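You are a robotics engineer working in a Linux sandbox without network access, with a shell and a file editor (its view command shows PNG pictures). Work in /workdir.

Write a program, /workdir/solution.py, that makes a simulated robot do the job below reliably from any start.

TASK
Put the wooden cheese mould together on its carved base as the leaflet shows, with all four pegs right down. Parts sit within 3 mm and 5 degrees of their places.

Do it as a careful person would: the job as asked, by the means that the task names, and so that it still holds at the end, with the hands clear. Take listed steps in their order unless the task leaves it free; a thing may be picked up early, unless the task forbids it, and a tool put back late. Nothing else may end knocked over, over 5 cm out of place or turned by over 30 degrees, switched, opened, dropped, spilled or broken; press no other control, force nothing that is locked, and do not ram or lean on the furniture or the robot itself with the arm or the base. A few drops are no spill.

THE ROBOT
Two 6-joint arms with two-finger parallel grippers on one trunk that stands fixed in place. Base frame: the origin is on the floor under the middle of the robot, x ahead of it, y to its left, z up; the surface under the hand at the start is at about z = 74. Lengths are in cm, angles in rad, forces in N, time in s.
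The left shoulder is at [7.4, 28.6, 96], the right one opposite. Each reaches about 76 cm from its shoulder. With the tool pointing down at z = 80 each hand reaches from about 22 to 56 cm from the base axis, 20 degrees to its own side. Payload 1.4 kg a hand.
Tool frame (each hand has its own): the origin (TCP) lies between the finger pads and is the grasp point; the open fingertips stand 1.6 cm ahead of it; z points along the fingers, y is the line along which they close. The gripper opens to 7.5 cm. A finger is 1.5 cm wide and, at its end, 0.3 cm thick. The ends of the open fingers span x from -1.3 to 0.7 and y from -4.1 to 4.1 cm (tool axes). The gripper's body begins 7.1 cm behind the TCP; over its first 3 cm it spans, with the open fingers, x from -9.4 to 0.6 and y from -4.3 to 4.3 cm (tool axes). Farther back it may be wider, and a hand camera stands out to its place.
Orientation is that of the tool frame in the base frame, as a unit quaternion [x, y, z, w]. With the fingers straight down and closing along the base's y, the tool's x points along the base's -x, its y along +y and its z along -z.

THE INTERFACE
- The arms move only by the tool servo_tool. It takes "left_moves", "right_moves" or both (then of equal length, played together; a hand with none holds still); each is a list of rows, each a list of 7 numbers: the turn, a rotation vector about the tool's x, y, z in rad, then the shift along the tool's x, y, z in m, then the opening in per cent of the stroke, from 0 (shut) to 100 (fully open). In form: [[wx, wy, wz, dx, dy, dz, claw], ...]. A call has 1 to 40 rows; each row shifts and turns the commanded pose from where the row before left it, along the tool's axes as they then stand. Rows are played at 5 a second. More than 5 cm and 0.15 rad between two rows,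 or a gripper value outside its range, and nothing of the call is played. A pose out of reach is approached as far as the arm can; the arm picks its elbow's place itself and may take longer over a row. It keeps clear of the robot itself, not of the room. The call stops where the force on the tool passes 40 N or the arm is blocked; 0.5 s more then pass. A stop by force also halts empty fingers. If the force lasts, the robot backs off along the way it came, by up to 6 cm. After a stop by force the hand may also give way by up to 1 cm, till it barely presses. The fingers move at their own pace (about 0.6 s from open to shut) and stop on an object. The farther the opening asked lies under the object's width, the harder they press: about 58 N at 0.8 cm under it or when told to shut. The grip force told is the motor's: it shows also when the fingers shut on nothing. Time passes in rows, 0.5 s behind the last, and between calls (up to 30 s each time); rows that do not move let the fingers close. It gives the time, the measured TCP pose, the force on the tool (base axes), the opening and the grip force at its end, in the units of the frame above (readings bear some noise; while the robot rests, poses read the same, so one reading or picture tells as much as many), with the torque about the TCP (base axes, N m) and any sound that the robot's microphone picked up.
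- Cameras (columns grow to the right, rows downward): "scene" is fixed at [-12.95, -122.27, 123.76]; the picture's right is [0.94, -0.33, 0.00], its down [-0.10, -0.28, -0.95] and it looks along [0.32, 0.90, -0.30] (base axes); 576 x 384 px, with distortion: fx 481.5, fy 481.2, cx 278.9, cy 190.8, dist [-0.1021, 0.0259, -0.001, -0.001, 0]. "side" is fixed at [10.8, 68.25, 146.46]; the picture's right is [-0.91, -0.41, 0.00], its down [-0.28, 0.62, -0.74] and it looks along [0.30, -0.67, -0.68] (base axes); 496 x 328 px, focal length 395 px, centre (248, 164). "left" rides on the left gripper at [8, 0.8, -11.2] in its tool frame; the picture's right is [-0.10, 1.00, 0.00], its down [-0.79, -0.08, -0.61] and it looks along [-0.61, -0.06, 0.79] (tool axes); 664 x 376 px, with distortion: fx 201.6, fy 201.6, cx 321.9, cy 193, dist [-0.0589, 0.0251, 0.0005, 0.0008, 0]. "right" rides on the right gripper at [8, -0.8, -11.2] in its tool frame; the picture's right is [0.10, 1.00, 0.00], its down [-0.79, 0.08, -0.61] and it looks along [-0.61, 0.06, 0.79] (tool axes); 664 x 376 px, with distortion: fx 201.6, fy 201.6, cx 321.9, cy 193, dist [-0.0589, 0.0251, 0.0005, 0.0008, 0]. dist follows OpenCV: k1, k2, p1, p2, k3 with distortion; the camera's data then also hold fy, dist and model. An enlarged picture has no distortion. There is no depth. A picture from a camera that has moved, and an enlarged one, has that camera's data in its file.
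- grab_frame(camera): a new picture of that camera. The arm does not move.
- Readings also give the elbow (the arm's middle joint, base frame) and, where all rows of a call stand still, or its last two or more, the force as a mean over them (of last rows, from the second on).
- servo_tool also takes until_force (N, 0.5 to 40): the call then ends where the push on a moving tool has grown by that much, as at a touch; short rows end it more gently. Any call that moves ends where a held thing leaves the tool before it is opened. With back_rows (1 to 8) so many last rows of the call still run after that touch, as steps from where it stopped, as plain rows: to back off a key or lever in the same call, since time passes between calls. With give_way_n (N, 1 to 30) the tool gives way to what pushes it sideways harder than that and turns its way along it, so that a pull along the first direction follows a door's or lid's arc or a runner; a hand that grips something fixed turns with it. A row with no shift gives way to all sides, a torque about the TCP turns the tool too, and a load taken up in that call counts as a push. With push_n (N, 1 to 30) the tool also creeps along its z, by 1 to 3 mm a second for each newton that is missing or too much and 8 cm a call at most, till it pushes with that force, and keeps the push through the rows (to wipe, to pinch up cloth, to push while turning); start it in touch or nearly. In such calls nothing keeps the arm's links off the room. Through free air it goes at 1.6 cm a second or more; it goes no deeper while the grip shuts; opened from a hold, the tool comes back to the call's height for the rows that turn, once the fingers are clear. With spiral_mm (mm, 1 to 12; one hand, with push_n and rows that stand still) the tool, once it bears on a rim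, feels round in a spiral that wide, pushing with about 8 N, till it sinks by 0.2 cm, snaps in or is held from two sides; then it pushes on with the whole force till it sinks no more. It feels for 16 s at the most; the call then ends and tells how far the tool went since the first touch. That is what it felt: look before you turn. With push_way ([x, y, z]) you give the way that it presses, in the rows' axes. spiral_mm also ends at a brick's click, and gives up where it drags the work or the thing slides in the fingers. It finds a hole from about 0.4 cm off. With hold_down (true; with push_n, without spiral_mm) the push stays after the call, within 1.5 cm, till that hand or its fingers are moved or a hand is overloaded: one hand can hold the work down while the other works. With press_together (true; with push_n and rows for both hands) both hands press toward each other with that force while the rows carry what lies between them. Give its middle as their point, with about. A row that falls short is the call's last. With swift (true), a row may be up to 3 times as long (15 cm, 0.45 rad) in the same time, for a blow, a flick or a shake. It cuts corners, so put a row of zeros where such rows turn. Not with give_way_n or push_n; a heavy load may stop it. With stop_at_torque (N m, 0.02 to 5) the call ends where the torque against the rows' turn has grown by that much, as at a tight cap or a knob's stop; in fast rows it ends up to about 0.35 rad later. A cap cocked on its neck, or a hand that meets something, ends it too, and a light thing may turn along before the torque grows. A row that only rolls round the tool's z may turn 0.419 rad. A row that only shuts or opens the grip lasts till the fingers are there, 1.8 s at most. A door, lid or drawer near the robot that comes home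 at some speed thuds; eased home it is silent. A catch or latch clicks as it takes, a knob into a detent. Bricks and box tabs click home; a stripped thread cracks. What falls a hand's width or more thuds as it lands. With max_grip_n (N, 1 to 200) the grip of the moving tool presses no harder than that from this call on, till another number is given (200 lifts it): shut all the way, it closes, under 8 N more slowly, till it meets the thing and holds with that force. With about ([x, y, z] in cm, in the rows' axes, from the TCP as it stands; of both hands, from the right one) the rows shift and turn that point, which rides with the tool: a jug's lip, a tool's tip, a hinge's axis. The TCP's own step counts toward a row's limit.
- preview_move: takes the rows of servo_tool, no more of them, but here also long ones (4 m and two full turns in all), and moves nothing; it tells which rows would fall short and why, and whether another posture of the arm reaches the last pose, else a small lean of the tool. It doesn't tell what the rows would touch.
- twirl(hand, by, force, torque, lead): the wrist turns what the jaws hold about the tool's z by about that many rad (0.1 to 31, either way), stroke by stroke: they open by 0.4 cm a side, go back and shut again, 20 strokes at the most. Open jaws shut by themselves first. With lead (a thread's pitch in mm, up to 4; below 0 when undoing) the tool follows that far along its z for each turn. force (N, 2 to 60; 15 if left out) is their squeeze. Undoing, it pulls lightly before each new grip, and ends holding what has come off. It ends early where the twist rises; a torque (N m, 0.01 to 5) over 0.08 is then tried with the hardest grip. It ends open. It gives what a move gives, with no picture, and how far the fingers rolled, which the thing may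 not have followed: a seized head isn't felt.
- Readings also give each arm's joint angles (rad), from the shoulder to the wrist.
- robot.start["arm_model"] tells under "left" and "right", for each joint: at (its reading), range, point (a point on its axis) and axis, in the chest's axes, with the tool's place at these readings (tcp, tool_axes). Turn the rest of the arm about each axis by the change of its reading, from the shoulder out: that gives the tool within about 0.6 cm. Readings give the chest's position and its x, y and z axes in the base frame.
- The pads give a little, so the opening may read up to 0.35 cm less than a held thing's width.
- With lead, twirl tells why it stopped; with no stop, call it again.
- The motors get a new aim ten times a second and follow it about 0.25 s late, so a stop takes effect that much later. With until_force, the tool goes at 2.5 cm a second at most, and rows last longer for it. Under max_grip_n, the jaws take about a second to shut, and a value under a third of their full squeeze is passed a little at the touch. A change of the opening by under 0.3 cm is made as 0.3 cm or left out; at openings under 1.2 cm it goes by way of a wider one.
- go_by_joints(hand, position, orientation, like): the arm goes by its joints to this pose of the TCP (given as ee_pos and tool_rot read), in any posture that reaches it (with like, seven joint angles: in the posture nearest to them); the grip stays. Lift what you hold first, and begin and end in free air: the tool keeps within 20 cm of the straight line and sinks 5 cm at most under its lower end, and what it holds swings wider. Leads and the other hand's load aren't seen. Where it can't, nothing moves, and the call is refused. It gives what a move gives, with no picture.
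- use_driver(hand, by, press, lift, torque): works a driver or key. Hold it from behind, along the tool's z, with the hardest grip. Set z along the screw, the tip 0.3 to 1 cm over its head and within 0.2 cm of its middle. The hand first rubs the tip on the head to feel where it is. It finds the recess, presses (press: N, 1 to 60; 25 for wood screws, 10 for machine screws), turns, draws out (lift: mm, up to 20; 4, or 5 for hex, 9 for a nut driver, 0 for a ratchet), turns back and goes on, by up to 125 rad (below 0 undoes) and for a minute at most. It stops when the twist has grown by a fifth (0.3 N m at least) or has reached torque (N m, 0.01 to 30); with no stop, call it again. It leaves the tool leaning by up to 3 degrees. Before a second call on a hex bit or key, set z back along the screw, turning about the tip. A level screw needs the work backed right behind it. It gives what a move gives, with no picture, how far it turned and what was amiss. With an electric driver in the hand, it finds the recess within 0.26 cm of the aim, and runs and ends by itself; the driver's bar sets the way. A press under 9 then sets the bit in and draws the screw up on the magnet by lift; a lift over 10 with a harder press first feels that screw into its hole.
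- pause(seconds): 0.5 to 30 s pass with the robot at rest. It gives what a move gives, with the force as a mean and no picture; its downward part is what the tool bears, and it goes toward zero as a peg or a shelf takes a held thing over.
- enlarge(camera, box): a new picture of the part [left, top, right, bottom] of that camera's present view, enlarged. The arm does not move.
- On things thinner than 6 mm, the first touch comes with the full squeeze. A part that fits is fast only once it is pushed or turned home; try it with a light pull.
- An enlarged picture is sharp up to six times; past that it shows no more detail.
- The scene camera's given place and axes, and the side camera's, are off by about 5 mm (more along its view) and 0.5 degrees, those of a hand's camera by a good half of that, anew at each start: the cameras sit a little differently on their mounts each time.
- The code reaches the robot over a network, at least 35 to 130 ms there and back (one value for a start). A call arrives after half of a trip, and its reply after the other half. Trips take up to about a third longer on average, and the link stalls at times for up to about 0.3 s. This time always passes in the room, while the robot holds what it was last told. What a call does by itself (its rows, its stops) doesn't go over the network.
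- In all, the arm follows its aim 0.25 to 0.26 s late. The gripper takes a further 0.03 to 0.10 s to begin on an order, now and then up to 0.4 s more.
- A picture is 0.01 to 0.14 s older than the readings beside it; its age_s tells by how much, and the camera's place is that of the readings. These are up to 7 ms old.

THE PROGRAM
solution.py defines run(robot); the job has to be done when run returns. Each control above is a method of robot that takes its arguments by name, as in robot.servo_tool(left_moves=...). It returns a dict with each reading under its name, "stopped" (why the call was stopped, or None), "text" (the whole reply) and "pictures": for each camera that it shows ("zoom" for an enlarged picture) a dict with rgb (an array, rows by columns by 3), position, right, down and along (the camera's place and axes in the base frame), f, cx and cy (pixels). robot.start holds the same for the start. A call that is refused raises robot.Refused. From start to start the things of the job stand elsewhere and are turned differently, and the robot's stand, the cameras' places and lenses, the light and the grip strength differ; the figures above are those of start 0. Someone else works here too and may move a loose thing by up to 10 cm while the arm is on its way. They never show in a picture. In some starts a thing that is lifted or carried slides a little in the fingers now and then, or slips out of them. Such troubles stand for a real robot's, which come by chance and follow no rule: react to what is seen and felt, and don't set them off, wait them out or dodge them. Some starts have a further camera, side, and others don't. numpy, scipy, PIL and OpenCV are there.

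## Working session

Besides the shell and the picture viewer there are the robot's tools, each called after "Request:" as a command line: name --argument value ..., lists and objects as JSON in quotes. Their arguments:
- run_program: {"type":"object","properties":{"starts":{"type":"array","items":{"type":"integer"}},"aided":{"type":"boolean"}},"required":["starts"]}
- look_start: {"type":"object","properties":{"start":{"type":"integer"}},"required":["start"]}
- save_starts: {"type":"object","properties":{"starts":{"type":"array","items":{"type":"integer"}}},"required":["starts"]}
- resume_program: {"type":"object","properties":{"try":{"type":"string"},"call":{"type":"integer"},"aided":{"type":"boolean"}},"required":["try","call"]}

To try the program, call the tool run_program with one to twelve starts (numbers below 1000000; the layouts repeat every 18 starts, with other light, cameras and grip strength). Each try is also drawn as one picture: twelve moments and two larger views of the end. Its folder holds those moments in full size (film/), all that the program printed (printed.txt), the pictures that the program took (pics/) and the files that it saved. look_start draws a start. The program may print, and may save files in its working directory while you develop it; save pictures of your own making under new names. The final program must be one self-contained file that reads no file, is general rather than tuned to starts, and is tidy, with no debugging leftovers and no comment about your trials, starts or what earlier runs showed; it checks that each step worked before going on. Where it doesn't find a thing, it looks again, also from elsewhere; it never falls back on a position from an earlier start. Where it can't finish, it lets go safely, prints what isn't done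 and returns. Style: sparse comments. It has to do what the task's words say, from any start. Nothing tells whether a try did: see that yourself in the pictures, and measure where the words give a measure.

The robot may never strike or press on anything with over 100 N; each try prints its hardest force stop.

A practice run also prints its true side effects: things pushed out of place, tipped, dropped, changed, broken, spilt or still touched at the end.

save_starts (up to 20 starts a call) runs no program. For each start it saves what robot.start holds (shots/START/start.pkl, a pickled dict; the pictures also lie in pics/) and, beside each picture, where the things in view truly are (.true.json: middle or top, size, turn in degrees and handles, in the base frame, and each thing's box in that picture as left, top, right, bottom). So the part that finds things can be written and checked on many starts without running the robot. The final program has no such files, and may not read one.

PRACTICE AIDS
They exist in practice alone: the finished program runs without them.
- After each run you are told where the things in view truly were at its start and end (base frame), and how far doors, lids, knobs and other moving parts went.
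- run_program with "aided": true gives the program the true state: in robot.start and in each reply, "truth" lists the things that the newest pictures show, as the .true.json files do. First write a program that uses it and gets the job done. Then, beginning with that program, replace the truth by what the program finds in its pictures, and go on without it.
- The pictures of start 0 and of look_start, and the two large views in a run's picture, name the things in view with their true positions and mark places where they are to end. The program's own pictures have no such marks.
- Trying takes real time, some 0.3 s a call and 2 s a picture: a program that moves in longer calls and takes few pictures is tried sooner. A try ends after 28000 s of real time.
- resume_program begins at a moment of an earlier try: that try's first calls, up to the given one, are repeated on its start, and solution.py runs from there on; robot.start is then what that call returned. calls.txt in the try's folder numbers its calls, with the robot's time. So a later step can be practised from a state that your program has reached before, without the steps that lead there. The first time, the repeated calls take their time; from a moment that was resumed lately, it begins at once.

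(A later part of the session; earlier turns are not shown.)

```bash
cd /workdir && cat src/e_world.py src/g_plan.py
```

```text
# ---------------------------------------------------------------- keeping track of things

# Shifts and turns in a thing's own axes: its play in a seat, how much of a measured offset it keeps, its play in the hand.
PLAY = {TENON: (0.4, 0.08, 0.08, 0.015, 0.008, 0.012), SLOTTED: (0.1, 0.4, 0.08, 0.02, 0.008, 0.03),
        PEG: (0.06, 0.06, 0.4, 0.02, 0.02, 0)}
KEEPS = {TENON: (1, 0.5, 0.3, 0.3, 0.3, 0.5), SLOTTED: (0.5, 1, 0.3, 0.3, 0.3, 1), PEG: (0.5, 0.5, 1, 0.5, 0.5, 0)}
IN_HAND = (0.2, 0.1, 0.2, 0.008, 0.04, 0.012)

STRAYS = {TENON: grid((0, 2.5, 0.1), (2, 0.6, 0.3)), SLOTTED: grid((1, 2.5, 0.1), (5, 0.1, 0.025)), PEG: grid((2, 3.5, 0.15))}
SLIPS = grid((0, 1.2, 0.2), (2, 0.8, 0.2), (4, 0.25, 0.025))


class Thing:
    """A thing on the table or, with `on` and `seat` (a pose in that one's frame), on another thing."""

    def __init__(self, shape, T, on=None, seat=None):
        self.shape, self.name, self.T, self.on, self.seat = shape, NAMES[shape], T, on, seat
        self.share = 0.0

    @property
    def pts(self):
        return apply(self.T, self.shape.pts)

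    @property
    def stray(self):
        """Shift and turn from its seat."""
        T = inv(self.on.T @ self.seat) @ self.T
        return np.r_[T[:3, 3], rotv(T)]


def around(pts, margin):
    return (pts[:, None] + box((-margin, margin), (-margin, margin), (-margin / 2, margin / 2))).reshape(-1, 3)


def gripper_points(gap):
    h = np.array([-1.42, -0.4, 0.8, 2, 3.2, 4.7, 6.4])
    back, thick = np.interp(h, FINGER[:, 0], FINGER[:, 1]), np.interp(h, FINGER[:, 0], FINGER[:, 2])
    fingers = [np.c_[0.62 + (back - 0.62) * u, s * (gap / 2 + thick), -h] for u in (0, 0.5, 1) for s in (-1, 1)]
    return np.vstack(fingers + [box((-9.5, -4.4, 0.8), (-4.4, 0, 4.4), (-6.2,)), box((7.3, 10), (-2, 0, 2), (-10.6, -12.5))])


def distance(pts, things):
    """The least distance from each set of points to the things' bounding boxes."""
    least = np.full(pts.shape[:-2], 99.0)
    for t in things:
        local = apply(inv(t.T), pts)
        d = np.maximum(t.shape.pts.min(0) - local, local - t.shape.pts.max(0))
        least = np.minimum(least, (np.linalg.norm(np.maximum(d, 0), axis=-1) + np.minimum(d.max(-1), 0)).min(-1))
    return least


def clearance(tools, gap, things):
    return distance(gripper_points(gap) @ tools[..., :3, :3].swapaxes(-1, -2) + tools[..., None, :3, 3], things)


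ROBOT = Thing(STAND, np.eye(4))


class Bench:
    def __init__(self, robot):
        self.robot = robot
        self.arms = [Arm(robot, 'left'), Arm(robot, 'right')]
        self.things = []

    def all(self, shape, on=...):
        return [t for t in self.things if t.shape is shape and on in (..., t.on)]

    def scene(self, arm, C, anchor):
        """Items for a fit, those of self.things first, and their poses in the camera."""
        items = []
        for t in self.things:
            if t is arm.held:
                items.append(Item(t.shape, inv(arm.mount) @ arm.grip, IN_HAND, rides=True, pivot=inv(arm.grip)[:3, 3]))
            elif t.on is anchor:
                items.append(Item(t.shape, anchor.T @ t.seat @ twist(t.stray * KEEPS[t.shape]), PLAY[t.shape]))
            else:
                items.append(Item(t.shape, t.T, used=t is anchor))
        return items + gripper_items(arm.mount, arm.gap) + [Item(STAND, np.eye(4), used=False)]

    def guesses(self, arm, view, anchor, doubt):
        """Camera poses from which the anchor would look as in the picture, likeliest first."""
        C = arm.T @ arm.mount
        items = self.scene(arm, C, anchor)
        step = 0.1 + 0.1 * doubt
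        moves = grid((0, doubt, step), (1, doubt, step), (2, 0.3 * doubt, 0.6), (5, 0.05 * doubt, step / 9))
        middle = shift(*anchor.pts.mean(0))
        reach = np.clip(0.9 * step * view.f / np.linalg.norm(C[:3, 3] - middle[:3, 3]), 2.5, 10)
        chosen = [k for k, item in enumerate(items) if item.used and not item.rides]
        score = scan(view, items, seen_from(C, items), chosen, inv(C) @ middle @ moves @ inv(middle) @ C, reach)
        score -= 0.02 * (moves[:, :2, 3] ** 2).sum(1) / doubt ** 2
        for _ in range(3):
            best = moves[score.argmax()]
            yield middle @ inv(best) @ inv(middle) @ C
            score[np.linalg.norm(moves[:, :2, 3] - best[:2, 3], axis=1) < 0.6] -= 1

    def match(self, arm, view, C, anchor, doubt):
        """Fits the anchor, what sits on it and what the hand holds; gives the share of edges found, camera and items."""
        items = self.scene(arm, C, anchor)
        slack = (0.5, 0.5, 0.1 + 0.3 * doubt, *[0.005 + 0.01 * doubt] * 2, 0.03)
        windows = (max(10, int(view.f / 45)), 6, 4)
        C = fit(view, C, items, slack, shift(*(C @ inv(arm.mount))[:3, 3]), windows)
        poses, jumped = seen_from(C, items), False
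        for k, (t, item) in enumerate(zip(self.things, items)):
            if item.used and t is not anchor and item.share < 0.9:
                moves = item.pivot @ (SLIPS if item.rides else STRAYS[t.shape]) @ inv(item.pivot)
                score = scan(view, items, poses, [k], poses[k] @ moves @ inv(poses[k]), max(3, view.f / 150))
                if score.max() > score[len(score) // 2] + 0.03:
                    item.T, jumped = item.T @ moves[score.argmax()], True
        if jumped:
            C = fit(view, C, items, slack, shift(*(C @ inv(arm.mount))[:3, 3]), windows)
        fixed = [item for item in items if item.used and not item.rides]
        return sum(item.found for item in fixed) / (sum(item.seen for item in fixed) + 5), C, items

    def look(self, arm, anchor, doubt=0.6, region=None):
        """Measures the anchor, what sits on it and what the hand holds; tells whether the anchor was found.
        A difference along the table moves the things; one in height or tilt is the arm's."""
        held = arm.held
        family = [t for t in self.things if t is not held and anchor in (t, t.on)]
        region = np.vstack([t.pts for t in family]) if region is None else region
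        if held:
            region = np.vstack([region, apply(arm.T @ arm.grip, held.shape.pts)])
        view = arm.picture(around(region, 0.8 + 0.8 * doubt))
        fits = []
        for C in self.guesses(arm, view, anchor, doubt):
            fits.append(self.match(arm, view, C, anchor, doubt))
            if fits[-1][0] > 0.85:
                break
        share, C, items = max(fits, key=lambda f: f[0])
        if share < 0.6:
            return False
        tool = C @ inv(arm.mount)
        along = flat(*arm.T[:2, 3], 0, -offset(arm.T, tool)[5]) @ shift(*-tool[:2, 3])
        arm.correct(along @ tool)
        for t, item in zip(self.things, items):
            if item.used:
                t.share = item.share * (item.seen > 6)
                if t is held:
                    arm.grip = arm.mount @ item.T if t.share > 0.6 else arm.grip
                    t.T = arm.T @ arm.grip
                else:
                    t.T = along @ (item.T if t.share > 0.6 else t.T)
        return True

    def calibrate(self, arm):
        """Finds where the fingers truly are in their camera's view."""
        view = arm.picture(apply(arm.T, box((-4, 1.5), (-5.2, 5.2), (-2, 2.5))))
        fingers = [Item(FINGERS[s], shift(y=s * arm.gap / 2), (0, 0.05, 0, 0, 0, 0)) for s in (-1, 1)]
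        mount = fit(view, arm.mount, fingers, (0.3, 0.3, 0.3, 0.003, 0.003, 0.003), arm.mount, (24, 12, 6, 4))
        if min(f.share for f in fingers) > 0.4:
            arm.mount = mount

    def travel(self, arm, goal):
        """Up, over and down to the goal, above everything on the table."""
        body = np.vstack([gripper_points(arm.gap)] + ([apply(arm.grip, arm.held.shape.pts)] if arm.held else []))
        floor = max([81.5] + [t.pts[:, 2].max() for t in self.things if t is not arm.held]) + 2.8

        def raised(T):
            pts = apply(T, body)
            return shift(z=max(0, (np.interp(pts[:, 0], (18, 22), (max(floor, 86), floor)) - pts[:, 2]).max())) @ T

        A, B = raised(arm.T), raised(goal)
        path = arm.stretch(arm.T, A, 2) + [raised(T) for T in arm.stretch(A, B, 4, True)] + arm.stretch(B, goal, 2)
        arm.follow([arm.angles(T) for T in path])

    def park(self, arm):
        goal = flat(24, 44 * arm.side, 97, 0.6 * arm.side) @ DOWN
        if np.linalg.norm(arm.T[:3, 3] - goal[:3, 3]) > 4:
            self.travel(arm, goal)


# ---------------------------------------------------------------- planning

def holds(places, tilts):
    """Tool poses in a part's frame, and the risk in each."""
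    ways = [(p, tilt) for p in places for tilt in tilts]
    return (np.array([shift(*p) @ DOWN @ turn(y=-tilt * DEG) @ shift(z=-0.7) for p, tilt in ways]),
            np.array([0.05 * p[0] ** 2 + 2 * (p[2] - places[0][2]) + ((tilt - 5) / 25) ** 2 for p, tilt in ways]))


def spins(n):
    return np.array([turn(z=2 * np.pi * k / n) for k in range(n)])


TILTS = range(-20, 36, 5)
WALL_HOLDS = holds([(x, 0, z) for x in (-3, -1.5, 0, 1.5, 3) for z in (4.3, 5.1)], TILTS)
HOLDS = {TENON: WALL_HOLDS, SLOTTED: WALL_HOLDS, PEG: holds([(0, 0, 6.35)], TILTS),
         BASE: holds([(x, s * 7.07, DECK + 0.75) for x in (-3.6, 0, 3.6) for s in (-1, 1)], range(-5, 36, 5))}
SPINS = {TENON: spins(2), SLOTTED: spins(2), PEG: spins(24), BASE: spins(2)}
OPENING = {TENON: 3.2, SLOTTED: 3.2, PEG: 2.9, BASE: 2.0}
GRIPPED = {TENON: 1.55, SLOTTED: 1.55, PEG: 1.58, BASE: 0.68}
# A standing wall may be taken askew: it rights itself between the closing fingers.
SKEWS = np.array([0, -12, 12, -24, 24]) * DEG

SEATS = {TENON: [shift(0, s * SEAT, DECK) for s in (-1, 1)],
         SLOTTED: [flat(s * 5.8, 0, DECK, -s * np.pi / 2) for s in (-1, 1)],
         PEG: [shift(s * HOLE_X, u * SEAT, DECK + WALL_H - PEG_SHAFT) for s in (-1, 1) for u in (-1, 1)]}
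APPROACH = {TENON: [shift(), shift(z=2.5)], SLOTTED: [shift(), shift(0, 4.8, 1)], PEG: [shift(z=0.5), shift(z=4.5)]}
HOPELESS = 40.0


def shortfall(room, enough, least):
    return 5 * (np.maximum(enough - room, 0) / (enough - least)) ** 2 + HOPELESS * (room < least)


def reach_risk(side, tools):
    return shortfall(leeway(side, tools).min(0), 4.0, 0.8)


def crowd_risk(tools, gap, things):
    near = [t for t in things if np.linalg.norm(tools[..., :2, 3] - t.T[:2, 3], axis=-1).min() < 28]
    return shortfall(clearance(tools, gap, near).min(0), 1.0, 0.2)


def stand_risk(tools, gap):
    if tools[..., 0, 3].min() > 33:
        return 0.0
    return shortfall(clearance(tools, gap, [ROBOT]).min(0), 2.6, 0.0)


@functools.lru_cache(None)
def seat_ways(shape, k):
    """Tool poses (step, spin, hold) in the base's frame for filling a seat, and their risk amid the other parts."""
    seat = SEATS[shape][k]
    tools = (seat @ np.array(APPROACH[shape]))[:, None, None] @ SPINS[shape][:, None] @ HOLDS[shape][0]
    stages = list(SEATS)[:list(SEATS).index(shape) + 1]
    others = [Thing(kind, T) for kind in stages for T in SEATS[kind] if T is not seat]
    risk = crowd_risk(tools, OPENING[shape], others) + HOLDS[shape][1]
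    if shape is PEG:
        outward = np.sign(seat[0, 3]) * ((tools[1] @ shift(8, 0, -11.2))[..., 0, 3] - seat[0, 3])
        risk = risk + np.interp(outward, (-3, 0), (2.5, 0))
    return tools, risk


def put_risk(side, base, shape, k, things):
    tools, risk = seat_ways(shape, k)
    tools = base @ tools
    risk = risk + reach_risk(side, tools) + stand_risk(tools, OPENING[shape])
    return risk + crowd_risk(tools, OPENING[shape], things) if things else risk


def pick_ways(side, part, things):
    """Poses in which the fingers may meet the part, and the risk (way, hold) in each."""
    skews = SKEWS[:1] if part.shape in (PEG, BASE) else SKEWS
    poses = np.array([part.T @ shift(z=5) @ turn(x=a) @ shift(z=-5) @ S for a in skews for S in SPINS[part.shape]])
    tools = np.array([poses, poses @ shift(z=3)])[:, :, None] @ HOLDS[part.shape][0]
    gap = OPENING[part.shape]
    risk = reach_risk(side, tools) + stand_risk(tools, gap) + crowd_risk(tools, gap, [t for t in things if t is not part])
    return poses, risk + np.repeat(6 * np.abs(skews), len(SPINS[part.shape]))[:, None]


def matchings(risk):
    """The least total risk of giving each part (row) a seat (column), and that choice of seats."""
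    rows = range(len(risk))
    return min((sum(risk[i][k] for i, k in zip(rows, order)), order) for order in itertools.permutations(range(len(risk[0])), len(risk)))


def footprint(thing):
    (x0, y0, _), (x1, y1, _) = thing.shape.pts.min(0), thing.shape.pts.max(0)
    t = np.linspace(0, 1, 13)
    xs, ys = x0 + t * (x1 - x0), y0 + t * (y1 - y0)
    return apply(thing.T, np.vstack([box(xs, (y0, y1), (1,)), box((x0, x1), ys, (1,))]))


def better_place(things, base):
    """Where to draw the base so that the arms reach every seat: (its poses on the way, side, hold), or None to leave it."""
    loose = [t for t in things if t is not base]
    picks = {side: {t: pick_ways(side, t, things)[1].min(0) for t in loose if t.shape in SEATS} for side in (1, -1)}

    def job_risk(T):
        total = 0.0
        for shape, seats in SEATS.items():
            puts = {side: [put_risk(side, T, shape, k, ()).min(0) for k in range(len(seats))] for side in picks}
            total += matchings([[min((picks[side][t] + puts[side][k]).min() for side in picks) for k in range(len(seats))]
                                for t in loose if t.shape is shape])[0]
        return total

    def route(move, haste):
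        """Poses on the way; with haste the turn comes before the shift."""
        return [moved(base.T, np.r_[move[:2] * s ** haste, 0, 0, 0, move[2] * (1 - (1 - s) ** haste)]) for s in np.arange(1, 9) / 8]

    rims = np.vstack([footprint(t) for t in loose if not t.on])
    grabs = {side: pick_ways(side, base, things)[1] + HOLDS[BASE][1] for side in picks}
    best, choice = job_risk(base.T) - 6, None
    moves = box(np.arange(-15, 2, 1.5), np.arange(-12, 13, 2), np.arange(-72, 73, 12) * DEG)
    efforts = 0.3 * np.hypot(moves[:, 0], moves[:, 1]) + 3 * np.abs(moves[:, 2])
    for effort, move in zip(np.sort(efforts), moves[np.argsort(efforts)]):
        if effort + 4 > best:
            break
        room, path = max(((distance(rims, [Thing(BASE, T) for T in path]), path) for path in (route(move, 1), route(move, 2.5))),
                         key=lambda way: way[0])
        if room < 0.5 or apply(path[-1], BASE.pts)[:, 0].min() < max(rims[:, 0].min(), 23):
            continue
        risk = effort + 2 * max(2.5 - room, 0) + job_risk(path[-1])
        if risk < best:
            tools = np.array(path[1::2])[:, None, None] @ SPINS[BASE][:, None] @ HOLDS[BASE][0]
            crowd = crowd_risk(tools, OPENING[BASE], loose) + stand_risk(tools, OPENING[BASE])
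            for side, grab in grabs.items():
                both = risk + 0.5 * (grab + crowd + reach_risk(side, tools))
                if both.min() < best:
                    spin, hold = np.unravel_index(both.argmin(), both.shape)
                    best, choice = both.min(), (path, side, SPINS[BASE][spin] @ HOLDS[BASE][0][hold])
    return choice
```

```bash
cd /workdir && cat src/h_job.py exp/devlog.py exp/e10.py mk.sh
```

```text
# ---------------------------------------------------------------- the job

class Job(Bench):
    @property
    def base(self):
        return self.all(BASE)[0]

    def see(self, arm, anchor, doubt=0.6, region=None):
        if not (self.look(arm, anchor, doubt, region) or self.look(arm, anchor, doubt + 2)):
            raise Trouble(f'the {anchor.name} is not where it was')

    def grasp(self, arm, part, way, hold):
        """Closes the fingers on a part; `way` is the pose, in its own frame, in which they are to meet it."""
        def goal(up):
            return part.T @ way @ shift(z=up) @ hold

        anchor, fine = part.on or part, 0.13 if part.shape is PEG else 0.22
        self.park(self.arms[arm.side > 0])
        arm.claw = OPENING[part.shape] / 0.075
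        self.travel(arm, goal(5.5))
        self.see(arm, anchor, 2.2)
        hover = 2.2 if part.shape in (PEG, BASE) else 3.2
        arm.slide(goal(hover), pace=1.0)
        self.see(arm, anchor)
        arm.settle(goal(hover), (0, 0, 1), (0.3, 0.25, 0.4, 0.035, 0.035, 0.035), goal(0), tries=5)
        arm.slide(goal(0), pace=0.8)
        arm.settle(goal(0), (0, 0, 1), (1.2 * fine, fine, fine, 0.025, 0.03, 0.025), goal(0), tries=5)
        miss = inv(arm.T) @ goal(0)
        arm.set_claw(0)
        if not GRIPPED[part.shape] - 0.35 < arm.gap < GRIPPED[part.shape] + 0.35:
            raise Trouble(f'the {arm.name} hand missed the {part.name}')
        arm.grip = twist(np.r_[miss[:3, 3], rotv(miss)] * (1, 0, 1, 0, 1, 0)) @ inv(hold)
        arm.held, part.on, part.T = part, None, arm.T @ arm.grip

    def release(self, arm, on=None, seat=None):
        part, arm.held = arm.held, None
        part.T, part.on, part.seat = arm.T @ arm.grip, on, seat
        if not on:
            part.T = flat(*part.T[:2, 3], TABLE_Z, yaw_of(part.T))
        arm.set_claw(OPENING[part.shape])
        arm.slide(shift(z=4) @ arm.T, pace=0.8)
        self.see(arm, on or part, 0.6 if on else 1.5)

    def draw_base(self, path, side, hold):
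        """Pinches a rail of the base and slides it along the path."""
        arm, base = self.arms[side < 0], self.base
        moves = [offset(base.T, T) for T in path]
        self.grasp(arm, base, np.eye(4), hold)
        goals = [moved(shift(z=0.1) @ base.T, move) @ inv(arm.grip) for move in moves]
        arm.slide(*goals, pace=1.0)
        aim = goals[-1]
        for _ in range(3):
            miss = offset(arm.T @ arm.grip, goals[-1] @ arm.grip) * (1, 1, 0, 0, 0, 1)
            if np.linalg.norm(miss) > 0.6 or abs(miss[5]) > 0.05:
                aim = moved(aim @ arm.grip, miss) @ inv(arm.grip)
                arm.slide(aim, pace=0.6)
        arm.relax()
        self.release(arm)

    def put_tenon(self, arm, seat):
        """Leaning a little, the wall is drawn across the groove till its lower edge catches in it."""
        base, wall = self.base, arm.held

        def goal(across, up, lean=4 * DEG):
            return base.T @ seat @ shift(0, across, up) @ turn(x=lean) @ inv(arm.grip)

        def stray():
            return (inv(base.T @ seat) @ arm.T @ arm.grip)[:3, 3]

        self.travel(arm, goal(0, 3))
        self.see(arm, base, 2.2)
        for start in (0.15, 0.25, 0.1, 0.35, 0.0):
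            arm.slide(goal(start, 1.2), pace=0.8)
            self.see(arm, base)
            arm.settle(goal(start, 0.6), arm.grip[:3, 3], (0.15, 0.08, 0.25, 0.015, 0.015, 0.008), base.T, 0.35)
            arm.sink(stray()[2] - 0.35)
            for across in (-0.3, -0.7, -1.1, -1.6):
                if stray()[2] > 0.3:
                    arm.slide(goal(across, -0.05), pace=0.25)
            arm.relax()
            self.see(arm, base)
            if stray()[2] < 0.4:
                arm.slide(goal(0, -0.1, 0), pace=0.3)
                arm.press(goal(0, 0, 0), -4 * UP, arm.grip[:3, 3])
                arm.relax()
                self.see(arm, base)
                if stray()[2] < 0.2:
                    return self.release(arm, base, seat)
        raise Trouble(f'a {wall.name} does not go into its groove')

    def put_slotted(self, arm, seat, way):
        """Sets the wall on the base before the tenons, and slides it over them."""
        base, tenons = self.base, self.all(TENON, self.base)

        def tips():
            ends = np.array([apply(inv(base.T @ seat) @ t.T, ((-9, 0, 3), (9, 0, 3))) for t in tenons])
            return ends[range(2), ends[..., 1].argmax(1)]

        def goal(out, up):
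            return base.T @ seat @ shift(0.7 * tips()[:, 0].mean(), out, up) @ way @ inv(arm.grip)

        def stray():
            return (inv(base.T @ seat) @ arm.T @ arm.grip)[:3, 3]

        def start():
            return tips()[:, 1].max() + THICK / 2 + 0.45

        self.travel(arm, goal(start() + 0.9, 3))
        self.see(arm, base, 2.2)
        for attempt in range(5):
            arm.slide(goal(start() + 0.2, 0.6), pace=0.6)
            self.see(arm, base)
            arm.settle(goal(start(), 0), apply(arm.grip, (0, 0, 3)), (0.1, 0.15, 0.2, 0.02, 0.01, 0.012), base.T @ seat, 0.3)
            arm.sink(stray()[2] + 0.25)
            for _ in range(3):
                self.see(arm, base)
                aim = goal(start() - 0.2, stray()[2]), apply(arm.grip, (0, 0, 3)), (0.08, 0.2, 0.15, 0.025, 0.012, 0.015), base.T @ seat
                if arm.settle(*aim, tries=0):
                    break
                arm.settle(*aim, tries=3, free=False)
            arm.slide(goal(tips()[:, 1].min() - 0.3, stray()[2] - 0.15), pace=0.3)
            self.see(arm, base)
            if tips()[:, 1].min() - (stray()[1] - THICK / 2) > 0.5:
                break
        else:
            raise Trouble('a slotted wall does not go over the tenons')
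        self.push_home(arm, seat, way)

    def push_home(self, arm, seat, way):
        base = self.base

        def stray():
            return (inv(base.T @ seat) @ arm.T @ arm.grip)[:3, 3]

        def goal(out):
            return base.T @ seat @ shift(0.5 * stray()[0], out, -0.15) @ way @ inv(arm.grip)

        def ajar():
            return apply(inv(base.T @ seat) @ arm.T @ arm.grip, ((-5, 0, 1), (5, 0, 1)))[:, 1].max()

        if stray()[1] > 2:
            arm.slide(goal(1.2), pace=0.4)
            self.see(arm, base)
        arm.slide(goal(-0.15), pace=0.3)
        for force in (1.5, 3, 4.5, 6):
            self.see(arm, base)
            if ajar() < 0.06:
                break
            arm.press(goal(-0.1), -force * (base.T @ seat)[:3, 1], apply(arm.grip, (0, 0, 1)))
            arm.relax()
        self.release(arm, base, seat @ way)

    def put_peg(self, arm, seat, way):
        base, peg = self.base, arm.held
        wall = min(self.all(TENON, base), key=lambda t: np.linalg.norm(t.T[:3, 3] - (base.T @ seat)[:3, 3]))
        hole = shift(np.sign((inv(wall.T) @ base.T @ seat)[0, 3]) * HOLE_X, 0, TENON_TOP)
        depth = WALL_H - PEG_SHAFT - TENON_TOP
        bias = np.zeros(3)

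        def mouth():
            return flat(*((wall.T @ hole)[:3, 3] - bias), yaw_of(base.T @ way))

        def goal(up):
            return shift(z=up) @ mouth() @ inv(arm.grip)

        def height():
            return (arm.T @ arm.grip)[2, 3] - mouth()[2, 3]

        def look():
            self.see(arm, base, 0.5, apply(mouth(), box((-3, 3), (-3, 3), (-2, 2))))

        self.travel(arm, goal(4.5))
        self.see(arm, base, 2.2)
        arm.slide(goal(2.6), pace=0.8)
        self.see(arm, base)
        arm.settle(goal(2.6), arm.grip[:3, 3], (0.2, 0.2, 0.4, 0.03, 0.03, 0.1), tries=4)
        arm.slide(goal(0.6), pace=0.5)
        for attempt in range(6):
            for _ in range(3):
                look()
                aim = goal(0), arm.grip[:3, 3], (0.08, 0.08, 0.15, 0.025, 0.025, 0.1), base.T, 0.4
                if arm.settle(*aim, tries=0):
                    break
                arm.settle(*aim, tries=5)
            arm.sink(height() + 0.8)
            for force in (4, 8):
                if height() > -0.7:
                    arm.press(shift(z=-0.3) @ arm.T, -force * UP, arm.grip[:3, 3])
            if height() < -0.7:
                break
            arm.relax()
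            look()
            if height() < -0.55:
                break
            # The tip stands on the tenon: that tells how far away it truly is along the line of sight.
            sight = peg.T[:3, 3] - (arm.T @ arm.mount)[:3, 3]
            bias = sight / sight[2] * np.clip((wall.T @ hole)[2, 3] - peg.T[2, 3], -0.4, 0.4)
            arm.sink(-0.5)
        else:
            raise Trouble('a peg does not find its hole')
        force = 8
        while force < 33:
            before = height()
            arm.press(goal(max(before - 0.6, depth)), -force * UP, arm.grip[:3, 3])
            if height() < depth - 0.012 * force:
                arm.relax()
                look()
                if height() < depth + 0.12:
                    break
            force += 4 * (before - height() < 0.8)
        arm.relax()
        self.release(arm, base, inv(base.T) @ shift(z=depth) @ mouth())

    def fill(self, shape, free):
        """Takes one loose part of this shape to one of the free seats."""
        base = self.base
        parts = [t for t in self.all(shape) if t.on is not base]
        options = {}
        for part, arm in itertools.product(parts, self.arms):
            poses, pick = pick_ways(arm.side, part, self.things)
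            others = [t for t in self.things if base not in (t, t.on) and t is not part]
            for k in free:
                put = put_risk(arm.side, base.T, shape, k, others)
                risk = pick.min(0) + put.min(0)
                h = risk.argmin()
                options.setdefault((part, k), []).append(
                    (risk[h], arm, inv(part.T) @ poses[pick[:, h].argmin()], HOLDS[shape][0][h], SPINS[shape][put[:, h].argmin()]))
        best = {key: min(ways, key=lambda way: way[0]) for key, ways in options.items()}
        order = matchings([[best[part, k][0] for k in free] for part in parts])[1]
        part, k = max(((part, free[i]) for part, i in zip(parts, order)), key=lambda key: best[key][0])
        self.move(part, SEATS[shape][k], *best[part, k])

    def move(self, part, seat, risk, arm, way, hold, spin):
        self.grasp(arm, part, way, hold)
        arm.slide(shift(z=3.5) @ arm.T, pace=0.6)
        if part.shape is TENON:
            self.put_tenon(arm, seat @ spin)
        elif part.shape is SLOTTED:
            self.put_slotted(arm, seat, spin)
        else:
            self.put_peg(arm, seat, spin)

    def free_seats(self, shape):
        taken = [t.seat[:2, 3] for t in self.all(shape, self.base)]
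        return [k for k, T in enumerate(SEATS[shape]) if all(np.linalg.norm(T[:2, 3] - p) > 3 for p in taken)]

    def build(self):
        if not self.all(TENON, self.base) and (move := better_place(self.things, self.base)):
            self.draw_base(*move)
        for shape in SEATS:
            while free := self.free_seats(shape):
                self.fill(shape, free)
        for arm in self.arms:
            self.park(arm)
import pickle,time,builtins,traceback,copy,base64
np.set_printoptions(precision=2,suppress=True,linewidth=200,floatmode='fixed')
LOG=open('log.txt','w')
class S: n=0;calls=0;t=0;pic=0;truth=None;last=None;call0=0
def log(*a): print(f'[{S.calls} {S.t:.0f}s]',*a,file=LOG,flush=True)
def six(T): return np.r_[T[:3,3],rotv(T)/DEG]
def six_flat(T):
    y=yaw_of(T);return np.r_[T[:3,3],rotv(turn(z=-y)@T)[:2]/DEG,y/DEG]
def draw(view,C,items):
    im=view.rgb.copy()
    X,own,uv,n,kind,step,dark,w=outline(view,items,seen_from(C,items))
    if len(X)<1: return im
    off,suit=edge_candidates(view,uv,n,kind,step,dark,4)
    good=(suit*(np.abs(off)<1.6)).max(1)>0.15
    for p,g in zip(uv,good): cv2.circle(im,tuple(np.round(p*8).astype(int)),7,(0,255,0) if g else (255,0,255),-1,cv2.LINE_AA,3)
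    return im
class Spy:
    def __init__(s,robot): s._r=robot;s.start=robot.start;s.Refused=robot.Refused
    def __getattr__(s,k):
        f=getattr(s._r,k)
        def g(**kw):
            r=f(**kw);S.calls+=1;S.t=r.get('t',S.t);S.reply=r
            if r.get('truth'): S.truth=r['truth']
            if r.get('stopped'): log('STOPPED',r['stopped'],'|',r['text'][:300].replace('\n',' '))
            elif 'sound' in r.get('text','') or 'hear' in r.get('text',''): log('TEXT',[l for l in r['text'].splitlines() if 'sound' in l or 'hear' in l])
            return r
        return g
def wrapm(cls,name,after=None,before=None):
    if not hasattr(cls,name): return
    f=getattr(cls,name)
    def g(self,*a,**k):
        if before: before(self,*a,**k)
        r=f(self,*a,**k)
        if after: after(self,r,*a,**k)
        return r
    setattr(cls,name,g)
def dump(job):
    ix={t:i for i,t in enumerate(job.things)}
    return dict(things=[(t.name,t.T,ix.get(t.on),t.seat) for t in job.things],calls=S.calls,
        arms=[{**{k:copy.deepcopy(v) for k,v in vars(a).items() if k not in ('robot','lens','held')},'held':ix.get(a.held)} for a in job.arms])
def restore(job,st):
    sh={v:k for k,v in NAMES.items()}
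    job.things=[Thing(sh[n],T,None,seat) for n,T,on,seat in st['things']]
    for t,(n,T,on,seat) in zip(job.things,st['things']): t.on=None if on is None else job.things[on]
    for a,d in zip(job.arms,st['arms']):
        vars(a).update(d);a.held=None if d['held'] is None else job.things[d['held']]
STATES=open('states.pkl','wb')
def keep(job,tag): pickle.dump((tag,dump(job)),STATES);STATES.flush()
def before_look(self,arm,anchor,doubt=0.6,region=None):
    S.last=None;keep(self,('look',arm.name,self.things.index(anchor),doubt,region))
def after_match(self,r,arm,view,*a):
    if S.last is None or r[0]>S.last[0]: S.last=(*r,view)
wrapm(Bench,'match',after_match)
def true_rel(anchor):
    tr=[t for t in S.truth or [] if t['name'] in SH]
    b=[t for t in tr if SH[t['name']] is anchor.shape]
    if not b: return []
    B=tpose(min(b,key=lambda t:np.linalg.norm(t['centre'][:2]-anchor.T[:2,3])))
    if abs(wrap(yaw_of(B)-yaw_of(anchor.T)))>1.57: B=B@turn(z=np.pi)
    return [(SH[t['name']],apply(inv(B),t['centre']),t['tilt']) for t in tr]
def after_look(self,r,arm,anchor,*a,**k):
    share,C,items,view=S.last;S.pic+=1
    im=draw(view,C,items);cv2.putText(im,f'call {S.calls}',(5,370),0,.5,(255,255,0))
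    cv2.imwrite(f'fit{S.calls:03d}.jpg',im[...,::-1],[1,88])
    e=arm.error
    log('look',arm.name,anchor.name,'%.2f'%share,six_flat(anchor.T)[[0,1,5]],'err',e[2:3],e[3:5]/DEG,'f',int(view.f),'' if r else 'FAILED')
    tr=true_rel(anchor)
    for t in self.things:
        if t is arm.held or (t.on is anchor and anchor.shape is BASE):
            T=inv(anchor.T)@t.T;mid=apply(T,(0,0,t.shape.pts[:,2].max()/2))
            c=[p for s,p,_ in tr if s is t.shape]
            d=min(c,key=lambda p:np.linalg.norm(p-mid))-mid if c else ''
            log('      ','HELD' if t is arm.held else '    ',t.name[:5],'%.2f'%t.share,six_flat(T),'true-est',d,*(('grip',six(inv(arm.grip))[:3]) if t is arm.held else ()))
wrapm(Bench,'look',after_look,before_look)
wrapm(Bench,'calibrate',lambda self,r,arm:log('cal',arm.name,six(inv(arm.camera_as_read)@arm.mount)))
def bs(self,*a,**k): S.n=S.calls
def af(self,r,goal,point=(0,0,0),*a,**k):
    if S.calls>S.n: m=offset(self.T@shift(*point),goal@shift(*point));log('   settle',r,S.calls-S.n,m[:3],m[3:]/DEG)
wrapm(Arm,'settle',af,bs)
def asl(self,r,*g,**k): m=offset(self.T,g[-1]);log('   slide miss',m[:3],m[3:]/DEG,'F',S.reply[self.name+'_force'])
wrapm(Arm,'slide',asl)
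def bsk(self,*d): S.T0=self.T
wrapm(Arm,'sink',lambda self,r,d:log('   sink %.2f'%d,offset(S.T0,self.T)[:3],'F',S.reply[self.name+'_force']),bsk)
wrapm(Arm,'press',lambda self,r,g,f,p:log('   press',f,'moved',offset(S.T0@shift(*p),self.T@shift(*p))[:3],'F',S.reply[self.name+'_force']),bsk)
wrapm(Arm,'set_claw',lambda self,r,w,**k:log('   claw',w,self.gap))
def bmove(self,part,seat,risk,arm,way,hold,spin):
    keep(self,('move',));log('MOVE',part.name,part.T[:2,3],'seat',seat[:2,3],'risk %.1f'%risk,arm.name,'skew %.0f'%(np.arccos(min(way[2,2],1))/DEG),'hold',hold[:3,3],'tilt %.0f'%(np.arcsin(hold[0,2])/DEG),'yaw %.0f'%(yaw_of(self.base.T@seat@spin)/DEG))
wrapm(Job,'move',None,bmove)
wrapm(Job,'draw_base',None,lambda self,path,side,hold:log('DRAW',offset(self.base.T,path[-1]),side,six(hold)))
for _n in ('put_tenon','put_slotted','put_peg','push_home','release'):
    wrapm(Job,_n,None,lambda self,*a,_n=_n,**k:(keep(self,(_n,)),log('>>',_n)))
def tpose(t):
    return flat(t['centre'][0],t['centre'][1],t['foot_top_z'][0],(t['yaw']+(90 if t['name']=='slotted wall' else 0))*DEG)
SH={'carved mould base':BASE,'tenon wall':TENON,'slotted wall':SLOTTED,'mould peg':PEG,'peg block':BLOCK}
def from_truth(job,truth):
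    job.things=[Thing(SH[t['name']],tpose(t)) for t in truth if t['name'] in SH]
    block=job.all(BLOCK)[0]
    for p in job.all(PEG):
        x=min(BLOCK_HOLES,key=lambda x:np.linalg.norm(apply(block.T,(x,0,0))-p.T[:3,3]))
        p.on,p.seat=block,shift(x,0,0.5);p.T=block.T@p.seat
def fresh_start(robot):
    pics={};tr={}
    for c in ('scene','left','right'):
        r=robot.grab_frame(camera=c);pics.update(r['pictures'])
        for t in r.get('truth') or []: tr[(t['name'],tuple(t['centre']))]=t
    st=dict(robot.pause(seconds=0.5));st['pictures']=pics;st['truth']=list(tr.values())
    robot.start=st
def verdict(job):
    tr={}
    for c in ('scene','left','right'):
        for t in job.robot.grab_frame(camera=c).get('truth') or []: tr[(t['name'],tuple(t['centre']))]=t
    S.truth=list(tr.values());o=[]
    for s,p,tilt in true_rel(job.base):
        if s in SEATS: o.append('%s%.2f'%(NAMES[s][0],min(np.linalg.norm(apply(T,(0,0,s.pts[:,2].max()/2))-p) for T in SEATS[s])))
    return ' '.join(sorted(o))
def run(robot):
    job=Job(Spy(robot));from_truth(job,robot.start['truth'])
    for a in job.arms: job.calibrate(a)
    try: job.build()
    except Trouble as e: print('TROUBLE',e,S.calls);log('TROUBLE',e)
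    print(verdict(job))
#!/bin/bash
cd /workdir; cat src/*.py "$@" > solution.py; python3 -c "import ast;ast.parse(open('solution.py').read())"
```

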